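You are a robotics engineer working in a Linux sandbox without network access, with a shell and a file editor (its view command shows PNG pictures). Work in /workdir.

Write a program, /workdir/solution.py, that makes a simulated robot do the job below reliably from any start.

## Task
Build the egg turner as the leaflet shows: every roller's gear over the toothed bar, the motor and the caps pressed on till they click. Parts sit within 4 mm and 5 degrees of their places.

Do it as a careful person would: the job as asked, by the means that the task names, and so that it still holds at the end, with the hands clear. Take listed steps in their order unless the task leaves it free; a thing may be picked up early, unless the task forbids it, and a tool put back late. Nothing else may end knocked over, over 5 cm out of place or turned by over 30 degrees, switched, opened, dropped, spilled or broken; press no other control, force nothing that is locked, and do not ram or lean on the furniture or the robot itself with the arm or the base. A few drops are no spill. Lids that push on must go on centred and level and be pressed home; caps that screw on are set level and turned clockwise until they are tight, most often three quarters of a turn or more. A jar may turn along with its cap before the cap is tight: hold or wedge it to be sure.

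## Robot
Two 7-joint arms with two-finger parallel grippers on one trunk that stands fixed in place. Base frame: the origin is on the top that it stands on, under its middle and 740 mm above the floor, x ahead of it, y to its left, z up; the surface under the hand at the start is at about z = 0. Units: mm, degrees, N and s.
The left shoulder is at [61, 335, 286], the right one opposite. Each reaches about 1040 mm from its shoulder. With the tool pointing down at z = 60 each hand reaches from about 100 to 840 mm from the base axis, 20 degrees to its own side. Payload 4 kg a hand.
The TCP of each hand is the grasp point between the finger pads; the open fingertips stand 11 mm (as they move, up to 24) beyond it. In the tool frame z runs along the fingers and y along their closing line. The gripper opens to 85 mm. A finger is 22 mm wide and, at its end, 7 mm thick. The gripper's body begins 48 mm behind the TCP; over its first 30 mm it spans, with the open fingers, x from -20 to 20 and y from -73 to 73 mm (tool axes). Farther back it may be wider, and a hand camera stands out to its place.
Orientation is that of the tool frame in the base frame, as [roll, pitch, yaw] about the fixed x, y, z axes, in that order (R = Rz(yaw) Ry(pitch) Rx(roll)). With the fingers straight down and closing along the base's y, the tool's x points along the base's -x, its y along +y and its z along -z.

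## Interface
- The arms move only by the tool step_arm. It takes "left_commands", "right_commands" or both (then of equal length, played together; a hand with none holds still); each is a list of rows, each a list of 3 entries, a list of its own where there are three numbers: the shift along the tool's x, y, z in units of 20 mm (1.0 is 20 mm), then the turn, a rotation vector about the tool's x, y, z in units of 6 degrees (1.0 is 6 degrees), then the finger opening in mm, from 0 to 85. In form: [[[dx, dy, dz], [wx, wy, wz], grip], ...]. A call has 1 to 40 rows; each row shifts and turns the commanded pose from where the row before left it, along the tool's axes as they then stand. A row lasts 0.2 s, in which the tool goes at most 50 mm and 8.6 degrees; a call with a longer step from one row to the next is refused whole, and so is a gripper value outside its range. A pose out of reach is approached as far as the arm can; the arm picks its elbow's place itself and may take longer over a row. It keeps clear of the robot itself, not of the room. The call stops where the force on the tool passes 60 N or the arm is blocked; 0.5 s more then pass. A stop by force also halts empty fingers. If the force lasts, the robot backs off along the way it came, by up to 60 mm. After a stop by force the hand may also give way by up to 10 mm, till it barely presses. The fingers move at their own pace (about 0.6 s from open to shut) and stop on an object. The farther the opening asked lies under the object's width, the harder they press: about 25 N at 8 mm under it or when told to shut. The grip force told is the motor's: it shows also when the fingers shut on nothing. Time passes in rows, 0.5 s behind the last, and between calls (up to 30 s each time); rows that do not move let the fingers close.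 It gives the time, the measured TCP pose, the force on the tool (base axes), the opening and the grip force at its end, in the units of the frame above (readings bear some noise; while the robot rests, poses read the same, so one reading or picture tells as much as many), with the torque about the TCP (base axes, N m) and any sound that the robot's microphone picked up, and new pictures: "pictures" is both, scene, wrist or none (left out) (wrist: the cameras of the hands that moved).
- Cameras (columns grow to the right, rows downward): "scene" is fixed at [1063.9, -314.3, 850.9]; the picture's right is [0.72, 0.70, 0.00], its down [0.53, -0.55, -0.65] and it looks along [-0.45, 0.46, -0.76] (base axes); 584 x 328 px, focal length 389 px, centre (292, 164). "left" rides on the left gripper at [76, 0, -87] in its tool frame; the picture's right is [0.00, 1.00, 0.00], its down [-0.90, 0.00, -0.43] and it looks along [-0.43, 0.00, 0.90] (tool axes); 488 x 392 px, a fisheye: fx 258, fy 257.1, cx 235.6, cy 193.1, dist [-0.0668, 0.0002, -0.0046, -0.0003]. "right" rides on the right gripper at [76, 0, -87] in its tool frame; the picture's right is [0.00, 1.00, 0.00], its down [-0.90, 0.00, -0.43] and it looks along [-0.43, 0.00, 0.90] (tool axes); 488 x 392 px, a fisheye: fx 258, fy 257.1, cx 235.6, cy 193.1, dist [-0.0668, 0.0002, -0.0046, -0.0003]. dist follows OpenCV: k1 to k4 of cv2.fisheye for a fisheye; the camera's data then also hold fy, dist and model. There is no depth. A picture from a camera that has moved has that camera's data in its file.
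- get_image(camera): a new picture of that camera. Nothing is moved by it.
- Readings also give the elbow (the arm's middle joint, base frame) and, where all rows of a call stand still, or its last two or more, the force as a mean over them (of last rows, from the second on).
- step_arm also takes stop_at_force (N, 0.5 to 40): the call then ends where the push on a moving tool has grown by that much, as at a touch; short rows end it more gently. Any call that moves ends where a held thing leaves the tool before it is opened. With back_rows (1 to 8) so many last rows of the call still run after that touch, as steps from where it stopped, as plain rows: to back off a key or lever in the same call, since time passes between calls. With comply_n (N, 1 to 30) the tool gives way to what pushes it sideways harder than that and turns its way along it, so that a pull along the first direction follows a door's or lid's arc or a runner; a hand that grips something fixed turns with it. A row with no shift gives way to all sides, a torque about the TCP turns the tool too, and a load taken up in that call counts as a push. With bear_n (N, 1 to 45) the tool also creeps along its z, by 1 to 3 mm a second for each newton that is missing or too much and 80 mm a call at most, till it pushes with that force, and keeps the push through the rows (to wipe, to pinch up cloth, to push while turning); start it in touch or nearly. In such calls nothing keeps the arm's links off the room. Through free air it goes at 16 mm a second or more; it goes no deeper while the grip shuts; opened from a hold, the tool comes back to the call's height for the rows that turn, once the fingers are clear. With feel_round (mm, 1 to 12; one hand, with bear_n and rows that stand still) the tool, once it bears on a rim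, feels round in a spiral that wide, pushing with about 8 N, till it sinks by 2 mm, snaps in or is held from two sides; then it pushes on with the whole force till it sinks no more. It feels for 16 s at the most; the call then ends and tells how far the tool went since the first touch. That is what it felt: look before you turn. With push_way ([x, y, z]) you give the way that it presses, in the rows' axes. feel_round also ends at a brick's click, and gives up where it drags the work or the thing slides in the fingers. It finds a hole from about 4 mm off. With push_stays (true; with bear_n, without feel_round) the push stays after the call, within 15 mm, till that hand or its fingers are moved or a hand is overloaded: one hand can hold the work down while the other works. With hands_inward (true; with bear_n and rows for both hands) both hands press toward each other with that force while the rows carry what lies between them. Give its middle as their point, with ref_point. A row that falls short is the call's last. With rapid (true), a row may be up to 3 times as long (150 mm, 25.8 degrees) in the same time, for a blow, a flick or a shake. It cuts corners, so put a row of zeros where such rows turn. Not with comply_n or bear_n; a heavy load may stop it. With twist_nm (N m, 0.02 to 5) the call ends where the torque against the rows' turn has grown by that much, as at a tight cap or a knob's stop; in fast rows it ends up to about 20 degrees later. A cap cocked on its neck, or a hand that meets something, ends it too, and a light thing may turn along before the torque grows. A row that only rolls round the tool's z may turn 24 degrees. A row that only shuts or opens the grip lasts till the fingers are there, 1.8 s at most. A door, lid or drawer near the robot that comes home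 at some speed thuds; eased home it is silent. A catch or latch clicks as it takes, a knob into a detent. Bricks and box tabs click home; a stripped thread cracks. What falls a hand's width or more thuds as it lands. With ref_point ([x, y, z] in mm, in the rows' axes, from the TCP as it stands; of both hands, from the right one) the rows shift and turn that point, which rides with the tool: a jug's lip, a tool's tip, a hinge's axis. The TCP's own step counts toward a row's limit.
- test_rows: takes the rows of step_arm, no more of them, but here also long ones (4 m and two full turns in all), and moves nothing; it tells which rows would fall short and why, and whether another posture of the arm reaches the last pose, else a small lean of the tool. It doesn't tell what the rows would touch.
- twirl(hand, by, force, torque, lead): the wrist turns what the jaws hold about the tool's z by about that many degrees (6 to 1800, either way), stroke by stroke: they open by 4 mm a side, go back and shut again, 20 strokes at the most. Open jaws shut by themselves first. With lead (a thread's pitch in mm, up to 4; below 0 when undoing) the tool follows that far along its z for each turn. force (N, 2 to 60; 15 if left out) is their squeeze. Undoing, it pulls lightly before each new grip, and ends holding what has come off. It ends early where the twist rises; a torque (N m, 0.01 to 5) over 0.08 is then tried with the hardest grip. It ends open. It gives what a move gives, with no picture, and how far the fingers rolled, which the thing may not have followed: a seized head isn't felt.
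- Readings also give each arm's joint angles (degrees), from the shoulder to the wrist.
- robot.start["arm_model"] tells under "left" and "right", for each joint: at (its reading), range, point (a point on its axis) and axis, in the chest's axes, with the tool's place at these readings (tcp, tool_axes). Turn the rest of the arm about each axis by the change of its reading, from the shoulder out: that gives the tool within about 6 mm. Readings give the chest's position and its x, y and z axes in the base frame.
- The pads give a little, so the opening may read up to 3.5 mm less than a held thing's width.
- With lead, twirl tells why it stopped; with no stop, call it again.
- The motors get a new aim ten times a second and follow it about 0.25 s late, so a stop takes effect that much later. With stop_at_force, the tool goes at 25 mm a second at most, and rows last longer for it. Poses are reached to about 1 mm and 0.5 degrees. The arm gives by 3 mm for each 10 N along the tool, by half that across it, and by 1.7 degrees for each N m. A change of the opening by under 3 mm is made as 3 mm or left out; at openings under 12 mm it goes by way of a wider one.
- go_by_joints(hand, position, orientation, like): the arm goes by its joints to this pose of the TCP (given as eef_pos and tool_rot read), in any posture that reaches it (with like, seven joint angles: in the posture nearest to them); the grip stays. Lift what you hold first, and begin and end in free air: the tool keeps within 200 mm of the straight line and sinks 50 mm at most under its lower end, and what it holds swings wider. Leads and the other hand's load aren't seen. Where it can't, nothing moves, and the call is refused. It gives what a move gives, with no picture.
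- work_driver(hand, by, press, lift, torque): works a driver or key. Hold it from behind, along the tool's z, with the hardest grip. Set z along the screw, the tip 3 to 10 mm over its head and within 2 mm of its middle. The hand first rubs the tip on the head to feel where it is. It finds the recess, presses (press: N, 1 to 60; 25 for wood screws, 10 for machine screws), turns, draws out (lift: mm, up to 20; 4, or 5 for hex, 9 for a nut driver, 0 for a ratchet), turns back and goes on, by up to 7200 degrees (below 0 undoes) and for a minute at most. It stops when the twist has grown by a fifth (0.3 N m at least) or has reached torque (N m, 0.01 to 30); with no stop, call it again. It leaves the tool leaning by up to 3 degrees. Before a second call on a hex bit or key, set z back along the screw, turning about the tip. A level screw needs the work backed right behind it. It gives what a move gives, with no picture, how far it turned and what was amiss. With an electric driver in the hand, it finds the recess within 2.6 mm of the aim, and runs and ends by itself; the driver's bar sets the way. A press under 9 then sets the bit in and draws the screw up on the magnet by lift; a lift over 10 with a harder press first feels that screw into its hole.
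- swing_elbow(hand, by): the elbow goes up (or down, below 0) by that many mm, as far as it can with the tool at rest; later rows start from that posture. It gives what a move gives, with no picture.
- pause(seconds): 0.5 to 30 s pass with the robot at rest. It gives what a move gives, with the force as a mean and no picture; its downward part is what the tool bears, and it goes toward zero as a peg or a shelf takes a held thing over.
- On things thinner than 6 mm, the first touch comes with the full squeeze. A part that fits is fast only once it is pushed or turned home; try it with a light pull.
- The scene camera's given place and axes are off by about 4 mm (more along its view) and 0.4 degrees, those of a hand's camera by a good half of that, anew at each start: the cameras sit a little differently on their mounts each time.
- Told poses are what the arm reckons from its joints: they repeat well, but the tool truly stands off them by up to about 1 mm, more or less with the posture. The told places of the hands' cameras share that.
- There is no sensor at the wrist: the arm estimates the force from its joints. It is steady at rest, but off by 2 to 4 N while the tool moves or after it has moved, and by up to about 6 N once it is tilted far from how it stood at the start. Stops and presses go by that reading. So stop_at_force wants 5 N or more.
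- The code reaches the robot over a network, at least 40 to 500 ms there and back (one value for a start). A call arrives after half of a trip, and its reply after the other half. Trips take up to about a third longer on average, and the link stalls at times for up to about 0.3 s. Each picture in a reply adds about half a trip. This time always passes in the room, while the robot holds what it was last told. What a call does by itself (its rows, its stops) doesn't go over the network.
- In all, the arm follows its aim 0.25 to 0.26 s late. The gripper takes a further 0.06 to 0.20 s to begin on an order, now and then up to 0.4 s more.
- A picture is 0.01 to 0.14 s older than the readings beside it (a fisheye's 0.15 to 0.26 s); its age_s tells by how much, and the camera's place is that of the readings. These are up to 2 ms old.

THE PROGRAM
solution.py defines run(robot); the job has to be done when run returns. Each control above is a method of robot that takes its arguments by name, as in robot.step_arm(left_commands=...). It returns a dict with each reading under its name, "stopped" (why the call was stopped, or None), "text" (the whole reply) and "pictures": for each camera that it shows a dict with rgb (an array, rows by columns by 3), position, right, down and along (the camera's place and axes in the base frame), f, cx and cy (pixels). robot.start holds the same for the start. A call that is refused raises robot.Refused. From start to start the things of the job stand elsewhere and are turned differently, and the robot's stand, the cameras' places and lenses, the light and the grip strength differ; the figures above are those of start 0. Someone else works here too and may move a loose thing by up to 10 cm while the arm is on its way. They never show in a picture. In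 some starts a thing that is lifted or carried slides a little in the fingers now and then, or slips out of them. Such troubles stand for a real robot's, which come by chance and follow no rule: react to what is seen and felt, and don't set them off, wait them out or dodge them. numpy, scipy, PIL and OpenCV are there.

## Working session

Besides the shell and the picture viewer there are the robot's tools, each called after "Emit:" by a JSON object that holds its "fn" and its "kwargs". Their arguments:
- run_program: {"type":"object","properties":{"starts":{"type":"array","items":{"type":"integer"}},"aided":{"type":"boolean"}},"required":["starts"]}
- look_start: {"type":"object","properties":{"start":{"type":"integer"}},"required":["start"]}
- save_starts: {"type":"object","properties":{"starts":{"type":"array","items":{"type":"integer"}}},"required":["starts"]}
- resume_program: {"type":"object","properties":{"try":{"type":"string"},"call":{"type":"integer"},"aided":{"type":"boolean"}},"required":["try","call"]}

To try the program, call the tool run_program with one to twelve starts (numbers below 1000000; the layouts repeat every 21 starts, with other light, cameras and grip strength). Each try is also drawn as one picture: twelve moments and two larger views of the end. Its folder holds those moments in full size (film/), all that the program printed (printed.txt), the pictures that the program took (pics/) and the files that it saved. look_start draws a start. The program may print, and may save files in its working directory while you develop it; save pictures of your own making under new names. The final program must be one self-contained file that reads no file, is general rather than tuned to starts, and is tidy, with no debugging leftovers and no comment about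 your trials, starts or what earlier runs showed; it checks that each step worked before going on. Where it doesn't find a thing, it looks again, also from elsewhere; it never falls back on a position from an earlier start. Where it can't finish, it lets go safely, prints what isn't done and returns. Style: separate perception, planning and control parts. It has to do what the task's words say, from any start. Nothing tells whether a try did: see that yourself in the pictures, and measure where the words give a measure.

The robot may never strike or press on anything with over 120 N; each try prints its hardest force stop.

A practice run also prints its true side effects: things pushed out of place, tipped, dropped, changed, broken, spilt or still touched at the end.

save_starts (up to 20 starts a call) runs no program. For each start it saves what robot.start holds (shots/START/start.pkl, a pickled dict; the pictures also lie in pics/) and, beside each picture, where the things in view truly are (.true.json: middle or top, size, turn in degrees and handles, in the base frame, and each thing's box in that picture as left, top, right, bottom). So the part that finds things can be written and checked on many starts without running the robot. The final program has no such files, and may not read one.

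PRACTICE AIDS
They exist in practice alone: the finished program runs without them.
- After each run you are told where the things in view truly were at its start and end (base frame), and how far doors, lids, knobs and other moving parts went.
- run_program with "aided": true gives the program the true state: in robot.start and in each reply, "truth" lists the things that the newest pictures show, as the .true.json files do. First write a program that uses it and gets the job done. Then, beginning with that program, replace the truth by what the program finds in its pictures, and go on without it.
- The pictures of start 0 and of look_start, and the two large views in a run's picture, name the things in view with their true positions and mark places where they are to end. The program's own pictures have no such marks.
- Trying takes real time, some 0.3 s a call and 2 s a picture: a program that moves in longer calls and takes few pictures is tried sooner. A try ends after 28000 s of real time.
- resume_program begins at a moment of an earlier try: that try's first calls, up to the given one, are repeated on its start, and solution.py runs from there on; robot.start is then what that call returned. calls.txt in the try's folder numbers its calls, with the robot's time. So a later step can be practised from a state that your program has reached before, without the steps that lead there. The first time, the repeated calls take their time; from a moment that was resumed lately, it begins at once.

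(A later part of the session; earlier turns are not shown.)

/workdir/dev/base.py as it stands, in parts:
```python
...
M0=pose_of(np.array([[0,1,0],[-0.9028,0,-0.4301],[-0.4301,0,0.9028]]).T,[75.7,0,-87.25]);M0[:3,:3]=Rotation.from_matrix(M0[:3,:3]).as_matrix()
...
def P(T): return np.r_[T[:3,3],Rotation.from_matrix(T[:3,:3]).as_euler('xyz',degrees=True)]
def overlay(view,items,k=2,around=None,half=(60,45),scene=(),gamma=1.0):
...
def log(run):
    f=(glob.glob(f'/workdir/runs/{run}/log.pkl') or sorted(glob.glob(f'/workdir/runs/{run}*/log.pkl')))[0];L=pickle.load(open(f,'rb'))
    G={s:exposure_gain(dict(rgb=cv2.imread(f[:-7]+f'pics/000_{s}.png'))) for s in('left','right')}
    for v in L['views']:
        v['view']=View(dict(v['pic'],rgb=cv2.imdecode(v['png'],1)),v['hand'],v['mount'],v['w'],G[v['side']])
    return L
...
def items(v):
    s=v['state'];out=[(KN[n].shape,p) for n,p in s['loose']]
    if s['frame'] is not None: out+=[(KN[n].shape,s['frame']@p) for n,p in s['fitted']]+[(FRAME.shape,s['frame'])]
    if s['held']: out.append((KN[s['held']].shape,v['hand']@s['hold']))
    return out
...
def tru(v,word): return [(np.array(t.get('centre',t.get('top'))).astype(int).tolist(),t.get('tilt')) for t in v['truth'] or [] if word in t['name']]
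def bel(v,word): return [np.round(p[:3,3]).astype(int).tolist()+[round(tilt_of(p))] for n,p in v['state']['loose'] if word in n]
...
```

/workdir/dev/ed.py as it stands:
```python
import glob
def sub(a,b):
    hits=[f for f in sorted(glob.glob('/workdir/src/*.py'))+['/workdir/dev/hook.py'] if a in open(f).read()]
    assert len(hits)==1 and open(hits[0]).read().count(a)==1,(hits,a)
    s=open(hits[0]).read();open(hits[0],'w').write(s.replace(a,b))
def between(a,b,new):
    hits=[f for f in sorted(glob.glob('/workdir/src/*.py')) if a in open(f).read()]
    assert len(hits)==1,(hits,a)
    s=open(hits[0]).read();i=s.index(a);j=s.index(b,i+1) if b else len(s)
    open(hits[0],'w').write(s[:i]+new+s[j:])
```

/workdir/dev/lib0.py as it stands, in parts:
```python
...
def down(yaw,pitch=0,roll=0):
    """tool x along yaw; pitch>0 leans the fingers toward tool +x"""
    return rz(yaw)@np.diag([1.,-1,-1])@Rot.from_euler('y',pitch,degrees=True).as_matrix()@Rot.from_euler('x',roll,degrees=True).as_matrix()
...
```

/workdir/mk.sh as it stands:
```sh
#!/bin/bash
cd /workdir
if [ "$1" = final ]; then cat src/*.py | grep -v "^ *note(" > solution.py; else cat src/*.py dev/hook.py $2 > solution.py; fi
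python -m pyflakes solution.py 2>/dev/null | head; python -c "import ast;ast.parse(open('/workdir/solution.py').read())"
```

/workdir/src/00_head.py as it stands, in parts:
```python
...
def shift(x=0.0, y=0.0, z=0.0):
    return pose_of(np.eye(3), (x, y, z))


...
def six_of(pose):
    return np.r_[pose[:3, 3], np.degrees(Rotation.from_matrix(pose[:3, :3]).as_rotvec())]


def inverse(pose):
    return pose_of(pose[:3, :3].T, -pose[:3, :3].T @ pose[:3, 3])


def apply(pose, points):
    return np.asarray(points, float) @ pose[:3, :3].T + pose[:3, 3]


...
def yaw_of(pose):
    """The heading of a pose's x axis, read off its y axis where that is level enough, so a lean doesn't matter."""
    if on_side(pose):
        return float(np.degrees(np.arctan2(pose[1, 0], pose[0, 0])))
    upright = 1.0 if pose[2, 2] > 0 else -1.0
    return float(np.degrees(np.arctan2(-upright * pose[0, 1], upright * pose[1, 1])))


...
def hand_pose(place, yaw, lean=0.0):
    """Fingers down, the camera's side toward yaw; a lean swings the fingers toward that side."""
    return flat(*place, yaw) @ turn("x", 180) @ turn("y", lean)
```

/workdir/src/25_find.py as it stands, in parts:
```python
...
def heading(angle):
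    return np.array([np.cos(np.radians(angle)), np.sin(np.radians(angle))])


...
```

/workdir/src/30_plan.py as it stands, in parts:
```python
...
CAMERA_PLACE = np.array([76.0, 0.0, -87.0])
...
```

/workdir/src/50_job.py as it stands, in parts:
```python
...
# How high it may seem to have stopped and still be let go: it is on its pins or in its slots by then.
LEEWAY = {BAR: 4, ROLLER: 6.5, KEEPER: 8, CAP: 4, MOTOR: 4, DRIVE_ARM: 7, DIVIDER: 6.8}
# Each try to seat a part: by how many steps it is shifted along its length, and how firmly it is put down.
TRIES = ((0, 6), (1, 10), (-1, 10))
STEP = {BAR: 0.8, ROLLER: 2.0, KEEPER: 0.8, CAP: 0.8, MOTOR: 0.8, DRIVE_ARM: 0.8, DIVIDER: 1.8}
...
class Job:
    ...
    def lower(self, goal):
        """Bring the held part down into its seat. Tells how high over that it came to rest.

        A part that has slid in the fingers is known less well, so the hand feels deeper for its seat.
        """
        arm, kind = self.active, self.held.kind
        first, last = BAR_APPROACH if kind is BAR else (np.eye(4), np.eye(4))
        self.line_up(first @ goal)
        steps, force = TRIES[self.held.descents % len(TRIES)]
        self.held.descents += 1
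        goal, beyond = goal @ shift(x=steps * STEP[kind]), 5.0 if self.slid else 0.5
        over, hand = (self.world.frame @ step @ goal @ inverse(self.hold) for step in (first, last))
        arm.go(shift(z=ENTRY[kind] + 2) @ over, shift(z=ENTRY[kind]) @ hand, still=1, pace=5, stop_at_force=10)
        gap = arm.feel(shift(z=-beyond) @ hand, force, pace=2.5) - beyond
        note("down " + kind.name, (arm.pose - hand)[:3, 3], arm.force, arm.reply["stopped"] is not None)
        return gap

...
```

Emit:
{"fn": "run_program", "kwargs": {"starts": [326,105,108,17,335,102], "aided": true}}

```text
start 326: the program ran to its end; ended at 809 s after 339 calls; force stops 0; side effects: none; picture: runs/024_start326/film.png
truly, at the start (base frame, mm): toothed bar middle [581.0, 380.0, 41.0], turned 180.0 degrees; egg roller middle [710.0, -135.0, 26.0], turned 180.0 degrees; egg roller middle [658.0, -135.0, 26.0], turned 180.0 degrees; egg roller middle [606.0, -135.0, 26.0], turned 180.0 degrees; egg roller middle [554.0, -135.0, 26.0], turned 180.0 degrees; egg roller middle [502.0, -135.0, 26.0], turned 180.0 degrees; egg roller middle [450.0, -135.0, 26.0], turned 180.0 degrees; keeper strip middle [580.0, 430.0, 23.0], turned 180.0 degrees; lane divider middle [580.0, 532.0, 24.0], turned 180.0 degrees; keeper strip middle [580.0, 482.0, 23.0], turned 180.0 degrees; lane divider middle [580.0, 578.0, 24.0], turned 180.0 degrees; drive arm middle [690.0, 300.0, 22.0], turned 90.0 degrees; push cap middle [658.0, -21.0, 17.0], turned -127.0 degrees; push cap middle [717.0, 158.0, 17.0], turned -126.0 degrees; push cap middle [712.0, 74.0, 17.0], turned 166.0 degrees; push cap middle [713.0, 334.0, 17.0], turned -65.0 degrees
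truly, at the end (base frame, mm): toothed bar middle [462.0, 177.0, 35.0], turned 90.0 degrees; egg roller middle [531.0, 61.0, 33.0], turned 90.0 degrees; egg roller middle [532.0, 97.0, 33.0], turned 90.0 degrees; egg roller middle [532.0, 133.0, 33.0], turned 90.0 degrees; egg roller middle [531.0, 241.0, 33.0], turned 90.0 degrees; egg roller middle [531.0, 205.0, 33.0], turned 90.0 degrees; egg roller middle [531.0, 169.0, 33.0], turned 90.0 degrees; keeper strip middle [448.0, 151.0, 47.0], turned 90.0 degrees; lane divider middle [510.0, 151.0, 61.0], turned 90.0 degrees; keeper strip middle [613.0, 151.0, 47.0], turned 90.0 degrees; lane divider middle [560.0, 152.0, 61.0], turned 90.0 degrees; drive arm middle [496.0, 306.0, 48.0], turned 90.0 degrees; push cap middle [449.0, 34.0, 59.0], turned -81.0 degrees; push cap middle [612.0, 268.0, 59.0], turned -112.0 degrees; push cap middle [613.0, 34.0, 59.0], turned -179.0 degrees; push cap middle [448.0, 268.0, 59.0], turned -5.0 degrees
't go down into its place.
[c326 v134 t782] recover 
  held 0.91/1.00/117  [ 0.1  0.  -0.  -0.   0.   0.1]
  down lane divider [ 0.2 -1.7  2. ] [-0.2 -1.9  5.2] False
  gap 5.0 0.98/1.00/116
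  check lane divider 0.96/0.87/355 [-0.3  0.7 -1.1] [-0.5  0.7  0.5]
  review drive arm 0.89/0.97/168 [ 0.  -0.8  1.6] [ 0.  -0.6  1.5]
  review lane divider 0.96/1.00/379 [-0.7 -0.4  0.1] [-0.8 -0.4 -0.1]
  review lane divider 0.98/0.91/528 [-0.7 -0.  -0.4] [-0.2 -0.   0.5]
The egg turner is built.
cpu 73

start 105: the program ran to its end; ended at 827 s after 335 calls; force stops 0; side effects: none; picture: runs/024_start105/film.png
truly, at the start (base frame, mm): toothed bar middle [581.0, 380.0, 41.0], turned 180.0 degrees; egg roller middle [710.0, -135.0, 26.0], turned 180.0 degrees; egg roller middle [658.0, -135.0, 26.0], turned 180.0 degrees; egg roller middle [606.0, -135.0, 26.0], turned 180.0 degrees; egg roller middle [554.0, -135.0, 26.0], turned 180.0 degrees; egg roller middle [502.0, -135.0, 26.0], turned 180.0 degrees; egg roller middle [450.0, -135.0, 26.0], turned 180.0 degrees; keeper strip middle [580.0, 430.0, 23.0], turned 180.0 degrees; lane divider middle [580.0, 532.0, 24.0], turned 180.0 degrees; keeper strip middle [580.0, 482.0, 23.0], turned 180.0 degrees; lane divider middle [580.0, 578.0, 24.0], turned 180.0 degrees; drive arm middle [690.0, 300.0, 22.0], turned 90.0 degrees; push cap middle [662.0, -22.0, 17.0], turned -104.0 degrees; push cap middle [609.0, -22.0, 17.0], turned 85.0 degrees; push cap middle [757.0, 59.0, 8.0], turned 86.0 degrees; push cap middle [758.0, 156.0, 8.0], turned -93.0 degrees
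truly, at the end (base frame, mm): toothed bar middle [463.0, 177.0, 35.0], turned 90.0 degrees; egg roller middle [532.0, 61.0, 33.0], turned 90.0 degrees; egg roller middle [532.0, 98.0, 33.0], turned 90.0 degrees; egg roller middle [531.0, 134.0, 33.0], turned 90.0 degrees; egg roller middle [532.0, 241.0, 33.0], turned 90.0 degrees; egg roller middle [532.0, 206.0, 33.0], turned 90.0 degrees; egg roller middle [532.0, 169.0, 33.0], turned 90.0 degrees; keeper strip middle [450.0, 151.0, 47.0], turned 90.0 degrees; lane divider middle [511.0, 152.0, 61.0], turned 90.0 degrees; keeper strip middle [613.0, 151.0, 47.0], turned 90.0 degrees; lane divider middle [561.0, 151.0, 61.0], turned 90.0 degrees; drive arm middle [498.0, 306.0, 48.0], turned 90.0 degrees; push cap middle [613.0, 268.0, 59.0], turned -58.0 degrees; push cap middle [449.0, 268.0, 59.0], turned 129.0 degrees; push cap middle [613.0, 34.0, 59.0], turned 42.0 degrees; push cap middle [449.0, 34.0, 59.0], turned -158.0 degrees
c319 v132 t793] pick left lane divider cost 0.0 [581. 579.  24.]
  held 0.97/1.00/107  [-0.5  0.  -0.1 -0.   0.1  0. ]
  down lane divider [ 0.1 -0.3  0.7] [-0.6 -0.4  3.5] False
  gap 1.3 0.99/1.00/107
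  check lane divider 0.97/0.74/349 [0.5 0.3 1. ] [-0.3  0.3  1.7]
  review drive arm 0.86/0.97/180 [ 1.  -0.9  1.1] [ 1.  -0.8  2.1]
  review lane divider 0.96/0.81/525 [-0.5  0.3  0.7] [0.1 0.3 1. ]
  review lane divider 0.98/0.95/397 [0.6 0.2 0.6] [0.3 0.2 0.5]
The egg turner is built.
cpu 81

start 108: the program ran to its end; ended at 753 s after 298 calls; force stops 0; side effects: none; picture: runs/024_start108/film.png
truly, at the start (base frame, mm): toothed bar middle [630.0, 330.0, 41.0], turned -180.0 degrees; egg roller middle [761.0, -185.0, 26.0], turned -180.0 degrees; egg roller middle [709.0, -185.0, 26.0], turned -180.0 degrees; egg roller middle [657.0, -185.0, 26.0], turned -180.0 degrees; egg roller middle [605.0, -185.0, 26.0], turned -180.0 degrees; egg roller middle [553.0, -185.0, 26.0], turned -180.0 degrees; egg roller middle [501.0, -185.0, 26.0], turned -180.0 degrees; keeper strip middle [630.0, 380.0, 23.0], turned -180.0 degrees; lane divider middle [630.0, 482.0, 24.0], turned -180.0 degrees; keeper strip middle [630.0, 432.0, 23.0], turned -180.0 degrees; lane divider middle [630.0, 528.0, 24.0], turned -180.0 degrees; drive arm middle [740.0, 250.0, 22.0], turned 90.0 degrees; push cap middle [765.0, -63.0, 17.0], turned -17.0 degrees; push cap middle [780.0, 156.0, 17.0], turned 160.0 degrees; push cap middle [723.0, -20.0, 17.0], turned -63.0 degrees; push cap middle [759.0, 292.0, 17.0], turned -75.0 degrees
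truly, at the end (base frame, mm): toothed bar middle [513.0, 127.0, 35.0], turned 90.0 degrees; egg roller middle [582.0, 11.0, 33.0], turned 90.0 degrees; egg roller middle [582.0, 47.0, 33.0], turned 90.0 degrees; egg roller middle [583.0, 83.0, 33.0], turned 90.0 degrees; egg roller middle [582.0, 119.0, 33.0], turned 90.0 degrees; egg roller middle [583.0, 155.0, 33.0], turned 90.0 degrees; egg roller middle [582.0, 191.0, 33.0], turned 90.0 degrees; keeper strip middle [500.0, 100.0, 47.0], turned 90.0 degrees; lane divider middle [561.0, 100.0, 61.0], turned 90.0 degrees; keeper strip middle [663.0, 100.0, 47.0], turned 90.0 degrees; lane divider middle [612.0, 101.0, 61.0], turned 90.0 degrees; drive arm middle [548.0, 256.0, 48.0], turned 90.0 degrees; push cap middle [663.0, -16.0, 59.0], turned -30.0 degrees; push cap middle [499.0, 218.0, 59.0], turned 174.0 degrees; push cap middle [663.0, 218.0, 59.0], turned -31.0 degrees; push cap middle [499.0, -16.0, 59.0], turned -61.0 degrees
 t717] pick left lane divider cost 0.0 [630. 528.  23.]
  held 1.00/1.00/105  [-0.  -0.  -0.1  0.   0.1 -0. ]
  down lane divider [-0.3 -0.2  0.4] [-0.2  0.8 -0.4] False
  gap 1.4 1.00/1.00/105
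  check lane divider 0.99/1.00/350 [0.2 0.1 0.2] [-0.1  0.1  0.5]
  review drive arm 0.93/1.00/184 [ 0.7 -0.2  0.7] [ 0.7 -0.1  1.1]
  review lane divider 0.98/0.92/520 [ 0.6 -0.6  0.2] [-0.6 -0.6  0.5]
  review lane divider 0.98/0.95/398 [ 0.3  0.3 -0.2] [ 0.2  0.3 -0.1]
The egg turner is built.
cpu 65

start 17: the program ran to its end; ended at 809 s after 327 calls; force stops 0; side effects: none; picture: runs/024_start17/film.png
truly, at the start (base frame, mm): toothed bar middle [580.0, 380.0, 41.0], turned -180.0 degrees; egg roller middle [711.0, -135.0, 26.0], turned -180.0 degrees; egg roller middle [659.0, -135.0, 26.0], turned -180.0 degrees; egg roller middle [607.0, -135.0, 26.0], turned -180.0 degrees; egg roller middle [555.0, -135.0, 26.0], turned -180.0 degrees; egg roller middle [503.0, -135.0, 26.0], turned -180.0 degrees; egg roller middle [451.0, -135.0, 26.0], turned -180.0 degrees; keeper strip middle [580.0, 430.0, 23.0], turned -180.0 degrees; lane divider middle [580.0, 532.0, 24.0], turned -180.0 degrees; keeper strip middle [580.0, 482.0, 23.0], turned -180.0 degrees; lane divider middle [580.0, 578.0, 24.0], turned -180.0 degrees; drive arm middle [690.0, 300.0, 22.0], turned 90.0 degrees; push cap middle [612.0, -5.0, 17.0], turned -102.0 degrees; push cap middle [726.0, 158.0, 17.0], turned 26.0 degrees; push cap middle [727.0, 106.0, 17.0], turned -174.0 degrees; push cap middle [732.0, -15.0, 17.0], turned -78.0 degrees
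truly, at the end (base frame, mm): toothed bar middle [463.0, 177.0, 35.0], turned 90.0 degrees; egg roller middle [532.0, 60.0, 33.0], turned 90.0 degrees; egg roller middle [532.0, 96.0, 33.0], turned 90.0 degrees; egg roller middle [531.0, 133.0, 33.0], turned 90.0 degrees; egg roller middle [532.0, 240.0, 33.0], turned 90.0 degrees; egg roller middle [531.0, 204.0, 33.0], turned 90.0 degrees; egg roller middle [532.0, 168.0, 33.0], turned 90.0 degrees; keeper strip middle [449.0, 150.0, 47.0], turned 90.0 degrees; lane divider middle [511.0, 150.0, 61.0], turned 90.0 degrees; keeper strip middle [613.0, 149.0, 47.0], turned 90.0 degrees; lane divider middle [561.0, 150.0, 61.0], turned 90.0 degrees; drive arm middle [498.0, 305.0, 48.0], turned 90.0 degrees; push cap middle [613.0, 267.0, 59.0], turned -42.0 degrees; push cap middle [449.0, 267.0, 59.0], turned 35.0 degrees; push cap middle [449.0, 33.0, 59.0], turned -158.0 degrees; push cap middle [613.0, 33.0, 59.0], turned -124.0 degrees
129 t774] pick left lane divider cost 0.0 [580. 579.  24.]
  held 0.97/1.00/70  [ 0.1 -0.1 -0.   0.   0.   0. ]
  down lane divider [ 0.3 -0.3  2.8] [-0.1 -0.5  0.2] True
  gap 5.1 0.99/1.00/73
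  check lane divider 0.97/0.86/354 [ 0.7  0.1 -0.1] [0.3 0.1 0.8]
  review drive arm 0.74/0.95/186 [ 0.4 -0.8  0.9] [ 0.4 -0.9  1.1]
  review lane divider 0.98/0.90/527 [ 0.4 -0.8  0.3] [-1.  -0.8  1. ]
  review lane divider 0.99/0.94/390 [ 0.4 -0.2  0.5] [ 0.4 -0.2  0.2]
The egg turner is built.
cpu 92

start 335: the program ran to its end; ended at 695 s after 292 calls; force stops 0; side effects: none; picture: runs/024_start335/film.png
truly, at the start (base frame, mm): toothed bar middle [581.0, 380.0, 41.0], turned 180.0 degrees; egg roller middle [710.0, -135.0, 26.0], turned 180.0 degrees; egg roller middle [658.0, -135.0, 26.0], turned 180.0 degrees; egg roller middle [606.0, -135.0, 26.0], turned 180.0 degrees; egg roller middle [554.0, -135.0, 26.0], turned 180.0 degrees; egg roller middle [502.0, -135.0, 26.0], turned 180.0 degrees; egg roller middle [450.0, -135.0, 26.0], turned 180.0 degrees; keeper strip middle [580.0, 430.0, 23.0], turned 180.0 degrees; lane divider middle [580.0, 532.0, 24.0], turned 180.0 degrees; keeper strip middle [580.0, 482.0, 23.0], turned 180.0 degrees; lane divider middle [580.0, 578.0, 24.0], turned 180.0 degrees; drive arm middle [690.0, 300.0, 22.0], turned 90.0 degrees; push cap middle [734.0, 105.0, 17.0], turned -3.0 degrees; push cap middle [725.0, -24.0, 17.0], turned -23.0 degrees; push cap middle [683.0, 43.0, 17.0], turned 104.0 degrees; push cap middle [715.0, 169.0, 17.0], turned -55.0 degrees
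truly, at the end (base frame, mm): toothed bar middle [463.0, 176.0, 35.0], turned 90.0 degrees; egg roller middle [532.0, 60.0, 33.0], turned 90.0 degrees; egg roller middle [532.0, 96.0, 33.0], turned 90.0 degrees; egg roller middle [532.0, 132.0, 33.0], turned 90.0 degrees; egg roller middle [532.0, 240.0, 33.0], turned 90.0 degrees; egg roller middle [532.0, 203.0, 33.0], turned 90.0 degrees; egg roller middle [532.0, 168.0, 33.0], turned 90.0 degrees; keeper strip middle [449.0, 149.0, 47.0], turned 90.0 degrees; lane divider middle [512.0, 149.0, 61.0], turned 90.0 degrees; keeper strip middle [613.0, 150.0, 47.0], turned 90.0 degrees; lane divider middle [561.0, 149.0, 61.0], turned 90.0 degrees; drive arm middle [497.0, 305.0, 48.0], turned 90.0 degrees; push cap middle [449.0, 33.0, 59.0], turned -12.0 degrees; push cap middle [613.0, 33.0, 59.0], turned 21.0 degrees; push cap middle [613.0, 267.0, 59.0], turned 133.0 degrees; push cap middle [449.0, 267.0, 59.0], turned -33.0 degrees
61] pick left lane divider cost 0.0 [580. 578.  24.]
  held 0.94/1.00/106  [-0.1 -0.1 -0.1  0.   0.1 -0.1]
  down lane divider [ 1.  -0.4 -0.2] [-1.9  1.8  0.7] False
  gap 0.4 0.99/1.00/107
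  check lane divider 0.98/0.83/350 [ 0.5 -0.7 -0. ] [ 0.3 -0.7  1.1]
  review drive arm 0.89/0.95/185 [ 0.6 -0.4  1. ] [ 0.6 -0.3  1.6]
  review lane divider 0.95/0.77/505 [ 0.7 -1.   0.9] [ 0.5 -1.   1. ]
  review lane divider 1.00/1.00/390 [ 0.3 -0.6  0.9] [ 0.8 -0.6 -0. ]
The egg turner is built.
cpu 71

start 102: the program ran to its end; ended at 824 s after 327 calls; force stops 0; side effects: none; picture: runs/024_start102/film.png
truly, at the start (base frame, mm): toothed bar middle [581.0, 380.0, 41.0], turned 180.0 degrees; egg roller middle [710.0, -135.0, 26.0], turned 180.0 degrees; egg roller middle [658.0, -135.0, 26.0], turned 180.0 degrees; egg roller middle [606.0, -135.0, 26.0], turned 180.0 degrees; egg roller middle [554.0, -135.0, 26.0], turned 180.0 degrees; egg roller middle [502.0, -135.0, 26.0], turned 180.0 degrees; egg roller middle [450.0, -135.0, 26.0], turned 180.0 degrees; keeper strip middle [580.0, 430.0, 23.0], turned 180.0 degrees; lane divider middle [580.0, 532.0, 24.0], turned 180.0 degrees; keeper strip middle [580.0, 482.0, 23.0], turned 180.0 degrees; lane divider middle [580.0, 578.0, 24.0], turned 180.0 degrees; drive arm middle [690.0, 300.0, 22.0], turned 90.0 degrees; push cap middle [718.0, 263.0, 17.0], turned 110.0 degrees; push cap middle [656.0, 3.0, 17.0], turned -19.0 degrees; push cap middle [595.0, -10.0, 17.0], turned 136.0 degrees; push cap middle [758.0, 374.0, 8.0], turned 73.0 degrees
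truly, at the end (base frame, mm): toothed bar middle [463.0, 176.0, 35.0], turned 90.0 degrees; egg roller middle [531.0, 60.0, 33.0], turned 90.0 degrees; egg roller middle [532.0, 97.0, 33.0], turned 90.0 degrees; egg roller middle [530.0, 132.0, 33.0], turned 90.0 degrees; egg roller middle [532.0, 241.0, 33.0], turned 90.0 degrees; egg roller middle [532.0, 205.0, 33.0], turned 90.0 degrees; egg roller middle [532.0, 169.0, 33.0], turned 90.0 degrees; keeper strip middle [448.0, 151.0, 47.0], turned 90.0 degrees; lane divider middle [511.0, 151.0, 61.0], turned 90.0 degrees; keeper strip middle [612.0, 150.0, 47.0], turned 90.0 degrees; lane divider middle [560.0, 150.0, 61.0], turned 90.0 degrees; drive arm middle [498.0, 305.0, 48.0], turned 90.0 degrees; push cap middle [613.0, 267.0, 59.0], turned 157.0 degrees; push cap middle [449.0, 267.0, 59.0], turned 11.0 degrees; push cap middle [612.0, 33.0, 59.0], turned 61.0 degrees; push cap middle [448.0, 33.0, 59.0], turned 94.0 degrees
t790] pick left lane divider cost 0.0 [581. 578.  24.]
  held 1.00/1.00/106  [-0.1 -0.  -0.1  0.   0.1 -0. ]
  down lane divider [ 0.1 -0.1  0.1] [1.2 1.3 0.9] False
  gap 1.1 1.00/1.00/106
  check lane divider 0.98/0.82/349 [ 0.  -0.2  0.2] [-0.7 -0.2  0.2]
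  review drive arm 0.94/0.95/175 [ 0.7 -1.   0.3] [ 0.7 -1.1  0.6]
  review lane divider 0.95/0.69/513 [ 0.2 -0.4  0.7] [-0.1 -0.4  0.6]
  review lane divider 1.00/1.00/389 [-0.1  0.1  0.8] [-0.7  0.1  0.2]
The egg turner is built.
cpu 110
```

```bash
cd /workdir; for s in 326 105 108 17 335 102; do echo == $s; grep -B3 "^Trouble" runs/024_start$s/printed.txt | grep -v "^--" | cut -c1-110; done | head -120
```

```text
== 326
  gap 0.9 0.99/1.00/160
  check keeper strip 0.98/0.83/351 [-0.1 -0.2  0.7] [ 0.4 -0.2  2.4]
[c145 v74 t412] pick left keeper strip cost 0.0 [580. 482.  24.]
Trouble: the left arm didn't arrive: stopped in row 4 (left hand): the held thing left the tool; the commanded
[c270 v116 t670] pick left lane divider cost 0.0 [580. 532.  25.]
  held 0.84/1.00/115  [-0.2  0.  -0.1 -0.   0.1  0.1]
  down lane divider [0.7 0.1 8.1] [ 0.3 -0.2  3.1] True
Trouble: the lane divider didn't go down into its place.
[c278 v118 t687] recover 
  held 0.79/1.00/115  [-0.2  0.  -0.1 -0.   0.1  0. ]
  down lane divider [0.6 0.3 7.9] [ 0.2  1.8 -0.3] True
Trouble: the lane divider didn't go down into its place.
  held 0.82/1.00/115  [-0.3  0.  -0.1 -0.   0.1  0. ]
  down lane divider [ 0.3 -1.3  3.7] [0.4 1.8 0.4] True
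  gap 6.8 0.97/1.00/114
Trouble: the lane divider didn't go down into its place.
[c312 v130 t755] pick left lane divider cost 0.0 [580. 578.  23.]
  held 0.91/1.00/116  [ 0.3  0.  -0.  -0.  -0.   0.1]
  down lane divider [ 0.4  0.  10.4] [1.7 0.5 0.1] True
Trouble: the lane divider didn't go down into its place.
  held 0.92/1.00/116  [ 0.3  0.  -0.  -0.  -0.   0.1]
  down lane divider [ 0.4 -0.3  6.4] [0.9 0.2 0.9] True
  gap 9.3 0.98/1.00/116
Trouble: the lane divider didn't go down into its place.
== 105
== 108
== 17
[c19 v14 t106] pick left toothed bar cost 0.0 [583. 381.  20.]
  held 0.93/0.90/123  [ 0.3  0.1 -0.   0.   0.  -0.1]
  down toothed bar [0.9 0.1 6.2] [-1.   0.1 -1. ] True
Trouble: the toothed bar didn't go down into its place.
  down cap [ 0.4 -0.4  0.6] [-1.8  0.3  4.1] False
  pressed 1 -0.7 [-2.3  0.1  3.7]
[c211 v94 t538] pick left cap cost 2.5 [732. -14.  16.]
Trouble: the left arm didn't arrive: stopped in row 7 (left hand): the held thing left the tool; the commanded
== 335
  down cap [-0.3 -0.3  0. ] [-4.4  0.7  2.2] False
  pressed 1 -1.0 [-6.3  0.8  6.3]
[c190 v89 t480] pick left cap cost 1.2 [734. 105.  17.]
Trouble: the cap has been moved.
== 102
  frame in doubt 0.63/0.58/398
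  down cap [-0.2  0.   0.3] [-0.8  1.9  2.6] False
  pressed 1 -0.3 [-2.7  2.   5.8]
Trouble: a cap isn't where it was.
[c276 v117 t722] pick left drive arm cost 1.2 [691. 300.  22.]
  held 0.91/0.85/106  [-0.3 -0.  -0.1  0.   0.1 -0. ]
  down drive arm [ 0.8 -0.2 11.2] [-0.3  1.7  4.7] True
Trouble: the drive arm didn't go down into its place.
```

View /workdir/runs/024_start326/film.png

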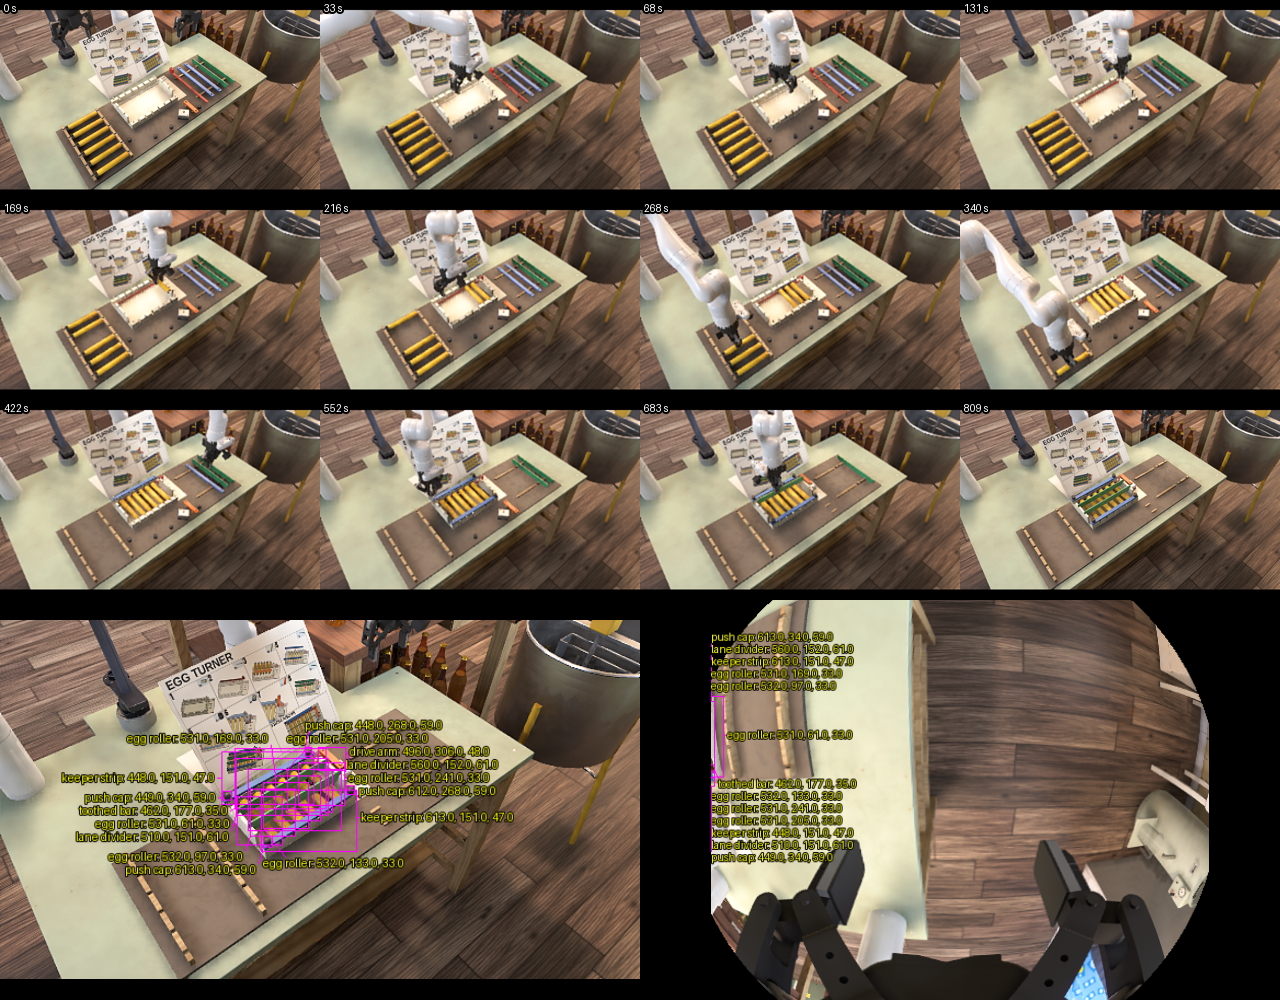

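```bash
cd /workdir/dev; cat > t.py <<'E'
from base import *
for n in ('024_start326','024_start17','024_start108'):
  L=log(n);print(n,'frame',P(L['views'][-1]['state']['frame']).round(1),'mount',[six_of(inverse(M0)@[v for v in L['views'] if v['side']==s][-1]['mount']).round(1) for s in('left','right')])
  for i,v in enumerate(L['views']):
    s=v['state']
    if not s['held'] or s['held'] in('motor','roller','cap'): continue
    if n!='024_start326' and 'div' not in s['held']: continue
    b=P(v['hand']@s['hold']);w=s['held'].split()[0]
    ts=[t for t in v['truth'] or [] if w in t['name']]
    if not ts: continue
    t=min(ts,key=lambda t:np.linalg.norm(np.array(t['centre'])-b[:3]))
    print(i,v['who'][0],s['held'][:8],b[[0,1,2,4]].round(1),'true-bel',(np.array(t['centre'])-b[:3]).round(1),'tilt',t['tilt'],t['foot_top_z'],'w',v['w'])
E
python t.py | cut -c1-200
```

```text
024_start326 frame [529.7 152.1  10.2   0.    0.1  90.4] mount [array([ 0.6, -0.4,  4.3, -0.2,  0.2, -0.1]), array([ 1.8, -1.9,  0.8, -0.1, -0.1,  0.1])]
15 line_up toothed  [464.9 174.6  78.4  -0.1] true-bel [ 0.1  0.4 20.6] tilt 0 [77.0, 121.0] w 10.8
16 insert toothed  [461.1 176.   13.6  -0.1] true-bel [ 0.9  1.  21.4] tilt 0 [13.0, 56.0] w 10.8
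68 line_up keeper s [448.  151.1  83.5  -0.3] true-bel [ 0.  -1.1 -1.5] tilt 0 [78.0, 87.0] w 16.1
69 insert keeper s [447.3 151.9  48.1  -0.1] true-bel [ 0.7 -0.9 -1.1] tilt 0 [43.0, 51.0] w 16.1
78 line_up keeper s [611.6 152.4  82.7  -0.1] true-bel [ 0.4 -0.4 -0.7] tilt 0 [78.0, 87.0] w 16.1
79 insert keeper s [611.7 151.5  47.6   0. ] true-bel [ 0.3 -0.5 -0.6] tilt 0 [43.0, 52.0] w 16.1
110 line_up drive ar [495.1 306.5  82.7   0.1] true-bel [ 0.9 -0.5 -0.7] tilt 0 [77.0, 86.0] w 18.0
111 insert drive ar [495.4 306.   48.1  -0.5] true-bel [ 0.6  0.  -0.1] tilt 0 [43.0, 52.0] w 18.0
117 line_up lane div [509.7 151.4  93.1  -0.2] true-bel [ 0.3 -1.4 -5.1] tilt 2 [69.0, 108.0] w 3.7
118 line_up lane div [509.1 151.1  92.   -0.6] true-bel [-0.1 -1.1 -5. ] tilt 3 [67.0, 108.0] w 3.7
119 line_up lane div [508.8 151.3  92.3  -0.4] true-bel [ 0.2 -1.3 -4.3] tilt 2 [68.0, 107.0] w 3.7
120 insert lane div [510.  152.6  64.7   1. ] true-bel [ 1.  -0.6 -3.7] tilt 0 [46.0, 75.0] w 3.7
124 line_up lane div [508.7 151.5  93.4  -0.3] true-bel [ 0.3 -1.5 -0.4] tilt 0 [78.0, 109.0] w 3.7
125 insert lane div [509.4 151.6  60.9   0.1] true-bel [ 0.6 -0.6  0.1] tilt 0 [46.0, 76.0] w 3.7
131 line_up lane div [560.2 152.1  92.1   0. ] true-bel [ 0.8 -1.1 -4.1] tilt 3 [66.0, 110.0] w 3.7
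132 line_up lane div [559.1 151.5  91.6  -0.6] true-bel [-0.1 -0.5 -3.6] tilt 4 [64.0, 111.0] w 3.7
133 insert lane div [560.1 149.8  67.4   0.9] true-bel [ 0.9 -0.8 -3.4] tilt 2 [46.0, 82.0] w 3.7
134 line_up lane div [559.4 151.7  92.3  -0.2] true-bel [ 0.6 -0.7 -3.3] tilt 3 [68.0, 110.0] w 3.7
135 insert lane div [559.8 152.3  63.    0.9] true-bel [ 0.2 -0.3 -3. ] tilt 0 [46.0, 75.0] w 3.7
024_start17 frame [531.4 150.   10.1   0.    0.   90. ] mount [array([ 2.1, -1.9,  2.7, -0.1, -0.2, -0.2]), array([-0. ,  2.1, -3. ,  0.1, -0.3,  0. ])]
123 line_up lane div [511.7 150.3  93.4  -0.3] true-bel [ 0.3 -0.3  0.6] tilt 0 [78.0, 109.0] w 3.7
124 insert lane div [510.7 150.3  60.7   0.1] true-bel [ 0.3 -0.3  0.3] tilt 0 [46.0, 76.0] w 3.7
130 line_up lane div [561.5 149.8  92.7  -0.3] true-bel [-0.5 -0.8 -4.7] tilt 3 [67.0, 110.0] w 3.7
131 insert lane div [561.6 150.3  63.6   0.7] true-bel [-0.6 -0.3 -2.6] tilt 0 [46.0, 75.0] w 3.7
024_start108 frame [581.3 100.5  10.3   0.    0.   90. ] mount [array([ 1.5,  0.3, -1.9,  0.2,  0.1, -0.1]), array([ 0.4, -1.1,  1.9, -0. ,  0.1,  0. ])]
114 line_up lane div [561.4 100.9  92.8  -0.1] true-bel [ 0.6 -0.9 -0.8] tilt 0 [77.0, 106.0] w 3.6
115 insert lane div [561.5 100.6  61.4  -0. ] true-bel [-0.5 -0.6 -0.4] tilt 0 [46.0, 75.0] w 3.6
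121 line_up lane div [611.  101.2  93.1   0.1] true-bel [-0.  -0.2 -0.1] tilt 0 [79.0, 108.0] w 3.6
122 insert lane div [610.8 100.4  61.5   0.2] true-bel [ 0.2 -0.4  0.5] tilt 0 [47.0, 76.0] w 3.6
```

```bash
cd /workdir/dev; cat > e.py <<'E'
from ed import *
sub('''# Each try to seat a part: by how many steps it is shifted along its length, and how firmly it is put down.
TRIES = ((0, 6), (1, 10), (-1, 10))''','''# Each try to seat a part: by how many steps it is shifted toward the camera's side, and how firmly it is put down.
TRIES = ((0, 6), (-1, 10), (1, 10))''')
sub('''        goal, beyond = goal @ shift(x=steps * STEP[kind]), 5.0 if self.slid else 0.5
        over, hand = (self.world.frame @ step @ goal @ inverse(self.hold) for step in (first, last))
''','''        aside, beyond = shift(*(steps * STEP[kind] * heading(yaw_of(arm.pose)))), 5.0 if self.slid else 0.5
        over, hand = (aside @ self.world.frame @ step @ goal @ inverse(self.hold) for step in (first, last))
''')
sub("DIVIDER: 6.8}","DIVIDER: 7.5}")
E
python e.py; cat > t.py <<'E'
from base import *
print(yaw_of(hand_pose((0,0,0),30)), apply(hand_pose((0,0,0),30),CAMERA_PLACE))
L=log('024_start335')
for i in range(86,93):
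    v=L['views'][i];print(i,v['who'][0],tru(v,'cap'),bel(v,'cap'))
ims=[overlay(L['views'][i]['view'],items(L['views'][i]),k=1,gamma=.8) for i in (87,88,89)]
L=log('024_start102')
idx=[i for i,v in enumerate(L['views']) if v['who'][0]=='examine' and len(v['state']['fitted']) in(10,11,12)]
for i in idx:
    v=L['views'][i];print(i,v['who'][0],len(v['state']['fitted']),[t for t in tru(v,'cap') if t[0][2]<30],bel(v,'cap'))
E
python t.py | cut -c1-260; grep -A3 "cap isn't" ../runs/024_start102/printed.txt
```

```text
29.999999999999996 [65.82 38.   87.  ]
86 line_up [([734, 105, 17], 0), ([725, -24, 17], 0), ([613, 267, 87], 1), ([448, 267, 59], 0)] [[734, 105, 17, 0], [725, -24, 17, 0]]
87 examine [([734, 105, 17], 0), ([725, -24, 17], 0), ([613, 267, 59], 0), ([449, 267, 59], 0)] [[734, 105, 17, 0], [725, -24, 17, 0]]
88 examine [([734, 105, 17], 0), ([725, -24, 17], 0), ([613, 267, 59], 0), ([449, 267, 59], 0)] [[734, 105, 17, 0], [725, -24, 17, 0]]
89 pick [([688, 156, 17], 0), ([725, -24, 17], 0), ([613, 267, 59], 0), ([449, 267, 59], 0)] [[734, 105, 17, 0], [725, -24, 17, 0]]
90 examine [([688, 156, 17], 0), ([725, -24, 17], 0), ([613, 267, 59], 0), ([449, 267, 59], 0)] [[734, 105, 17, 0], [725, -24, 17, 0]]
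91 examine [([688, 156, 17], 0), ([725, -24, 17], 0), ([613, 267, 59], 0), ([449, 267, 59], 0)] [[734, 105, 17, 0], [725, -24, 17, 0]]
92 examine [([688, 156, 17], 0), ([725, -24, 17], 0), ([613, 267, 59], 0), ([449, 267, 59], 0)] [[689, 156, 17, 0], [725, -24, 17, 0]]
83 examine 10 [([718, 263, 17], 0), ([595, -10, 17], 0), ([758, 374, 8], 87)] [[759, 374, 9, 90], [719, 262, 17, 0], [494, -421, 9, 90]]
84 examine 10 [([718, 263, 17], 0), ([595, -10, 17], 0), ([758, 374, 8], 87)] [[759, 374, 9, 90], [719, 262, 17, 0], [494, -421, 9, 90]]
88 examine 11 [([595, -10, 17], 0), ([758, 374, 8], 87)] [[759, 374, 9, 90], [494, -421, 9, 90]]
89 examine 11 [([595, -10, 17], 0), ([758, 374, 8], 87)] [[759, 374, 9, 90], [494, -421, 9, 90]]
90 examine 11 [([595, -10, 17], 0), ([758, 374, 8], 87)] [[759, 374, 9, 90], [494, -421, 9, 90]]
91 examine 11 [([595, -10, 17], 0), ([758, 374, 8], 87)] [[759, 374, 9, 90]]
92 examine 11 [([595, -10, 17], 0), ([758, 374, 8], 87)] [[759, 374, 9, 90]]
94 examine 11 [([595, -10, 17], 0), ([583, 400, 17], 90)] [[582, 401, 18, 90]]
95 examine 11 [([595, -10, 17], 0), ([583, 400, 17], 90)] [[582, 401, 18, 90]]
97 examine 11 [([595, -10, 17], 0), ([580, 398, 17], 0)] [[582, 400, 18, 0]]
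98 examine 11 [([595, -10, 17], 0), ([580, 398, 17], 0)] [[582, 400, 18, 0]]
105 examine 12 [([595, -10, 17], 0)] [[596, -10, 18, 0]]
106 examine 12 [([595, -10, 17], 0)] [[596, -10, 18, 0]]
Trouble: a cap isn't where it was.
[c194 v91 t507] recover 
[c199 v93 t521] pick left cap cost 1.2 [758. 375.   9.]
[c204 v94 t529] set_down 
```

```bash
cd /workdir; ./mk.sh final; python -m pyflakes --version; python -m pycodestyle --version; awk 'length>120{print FILENAME": "FNR": "length}' solution.py; wc solution.py; python - <<'E'
import ast,re,collections
src=open('/workdir/solution.py').read();t=ast.parse(src)
names=collections.Counter(re.findall(r'[A-Za-z_]\w*',src))
for n in ast.walk(t):
    if isinstance(n,(ast.FunctionDef,ast.ClassDef)) and names[n.name]<2: print('unused def',n.name)
    if isinstance(n,ast.Name) and isinstance(n.ctx,ast.Store) and names[n.id]<2: print('unused name',n.id)
    if isinstance(n,ast.FunctionDef):
        body=ast.unparse(n)
        c=collections.Counter(re.findall(r'[A-Za-z_]\w*',body))
        for m in ast.walk(n):
            if isinstance(m,ast.Name) and isinstance(m.ctx,ast.Store) and c[m.id]<2 and m.id!='_': print('local',n.name,m.id)
            if isinstance(m,ast.arg) and c[m.arg]<2 and m.arg not in('self','grasp'): print('arg',n.name,m.arg)
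E
grep -n -B3 "^# =====" solution.py | grep -v "^--" | awk 'NR%1==0' | grep -v "# " | head -40
```

```text
 2048 12324 99797 solution.py
16-from scipy.spatial.transform import Rotation
17-
18-
85-    return flat(*place, yaw) @ turn("x", 180) @ turn("y", lean)
86-
87-
311-                         spacing=1), "any"),), contrast=40)
312-
313-
542-    return told @ nudge(state[7:]), frame @ nudge(state)
543-
544-
700-    return kept[:count]
701-
702-
1034-            fit, slid = wide, True
1035-    return dataclasses.replace(fit, pose=inverse(view.hand) @ fit.pose), slid
1036-
1450-        if move:
1451-            return move
1452-    return None
1594-        self._forget_aim()
1595-
1596-
python3.13: No module named pyflakes
python3.13: No module named pycodestyle
```

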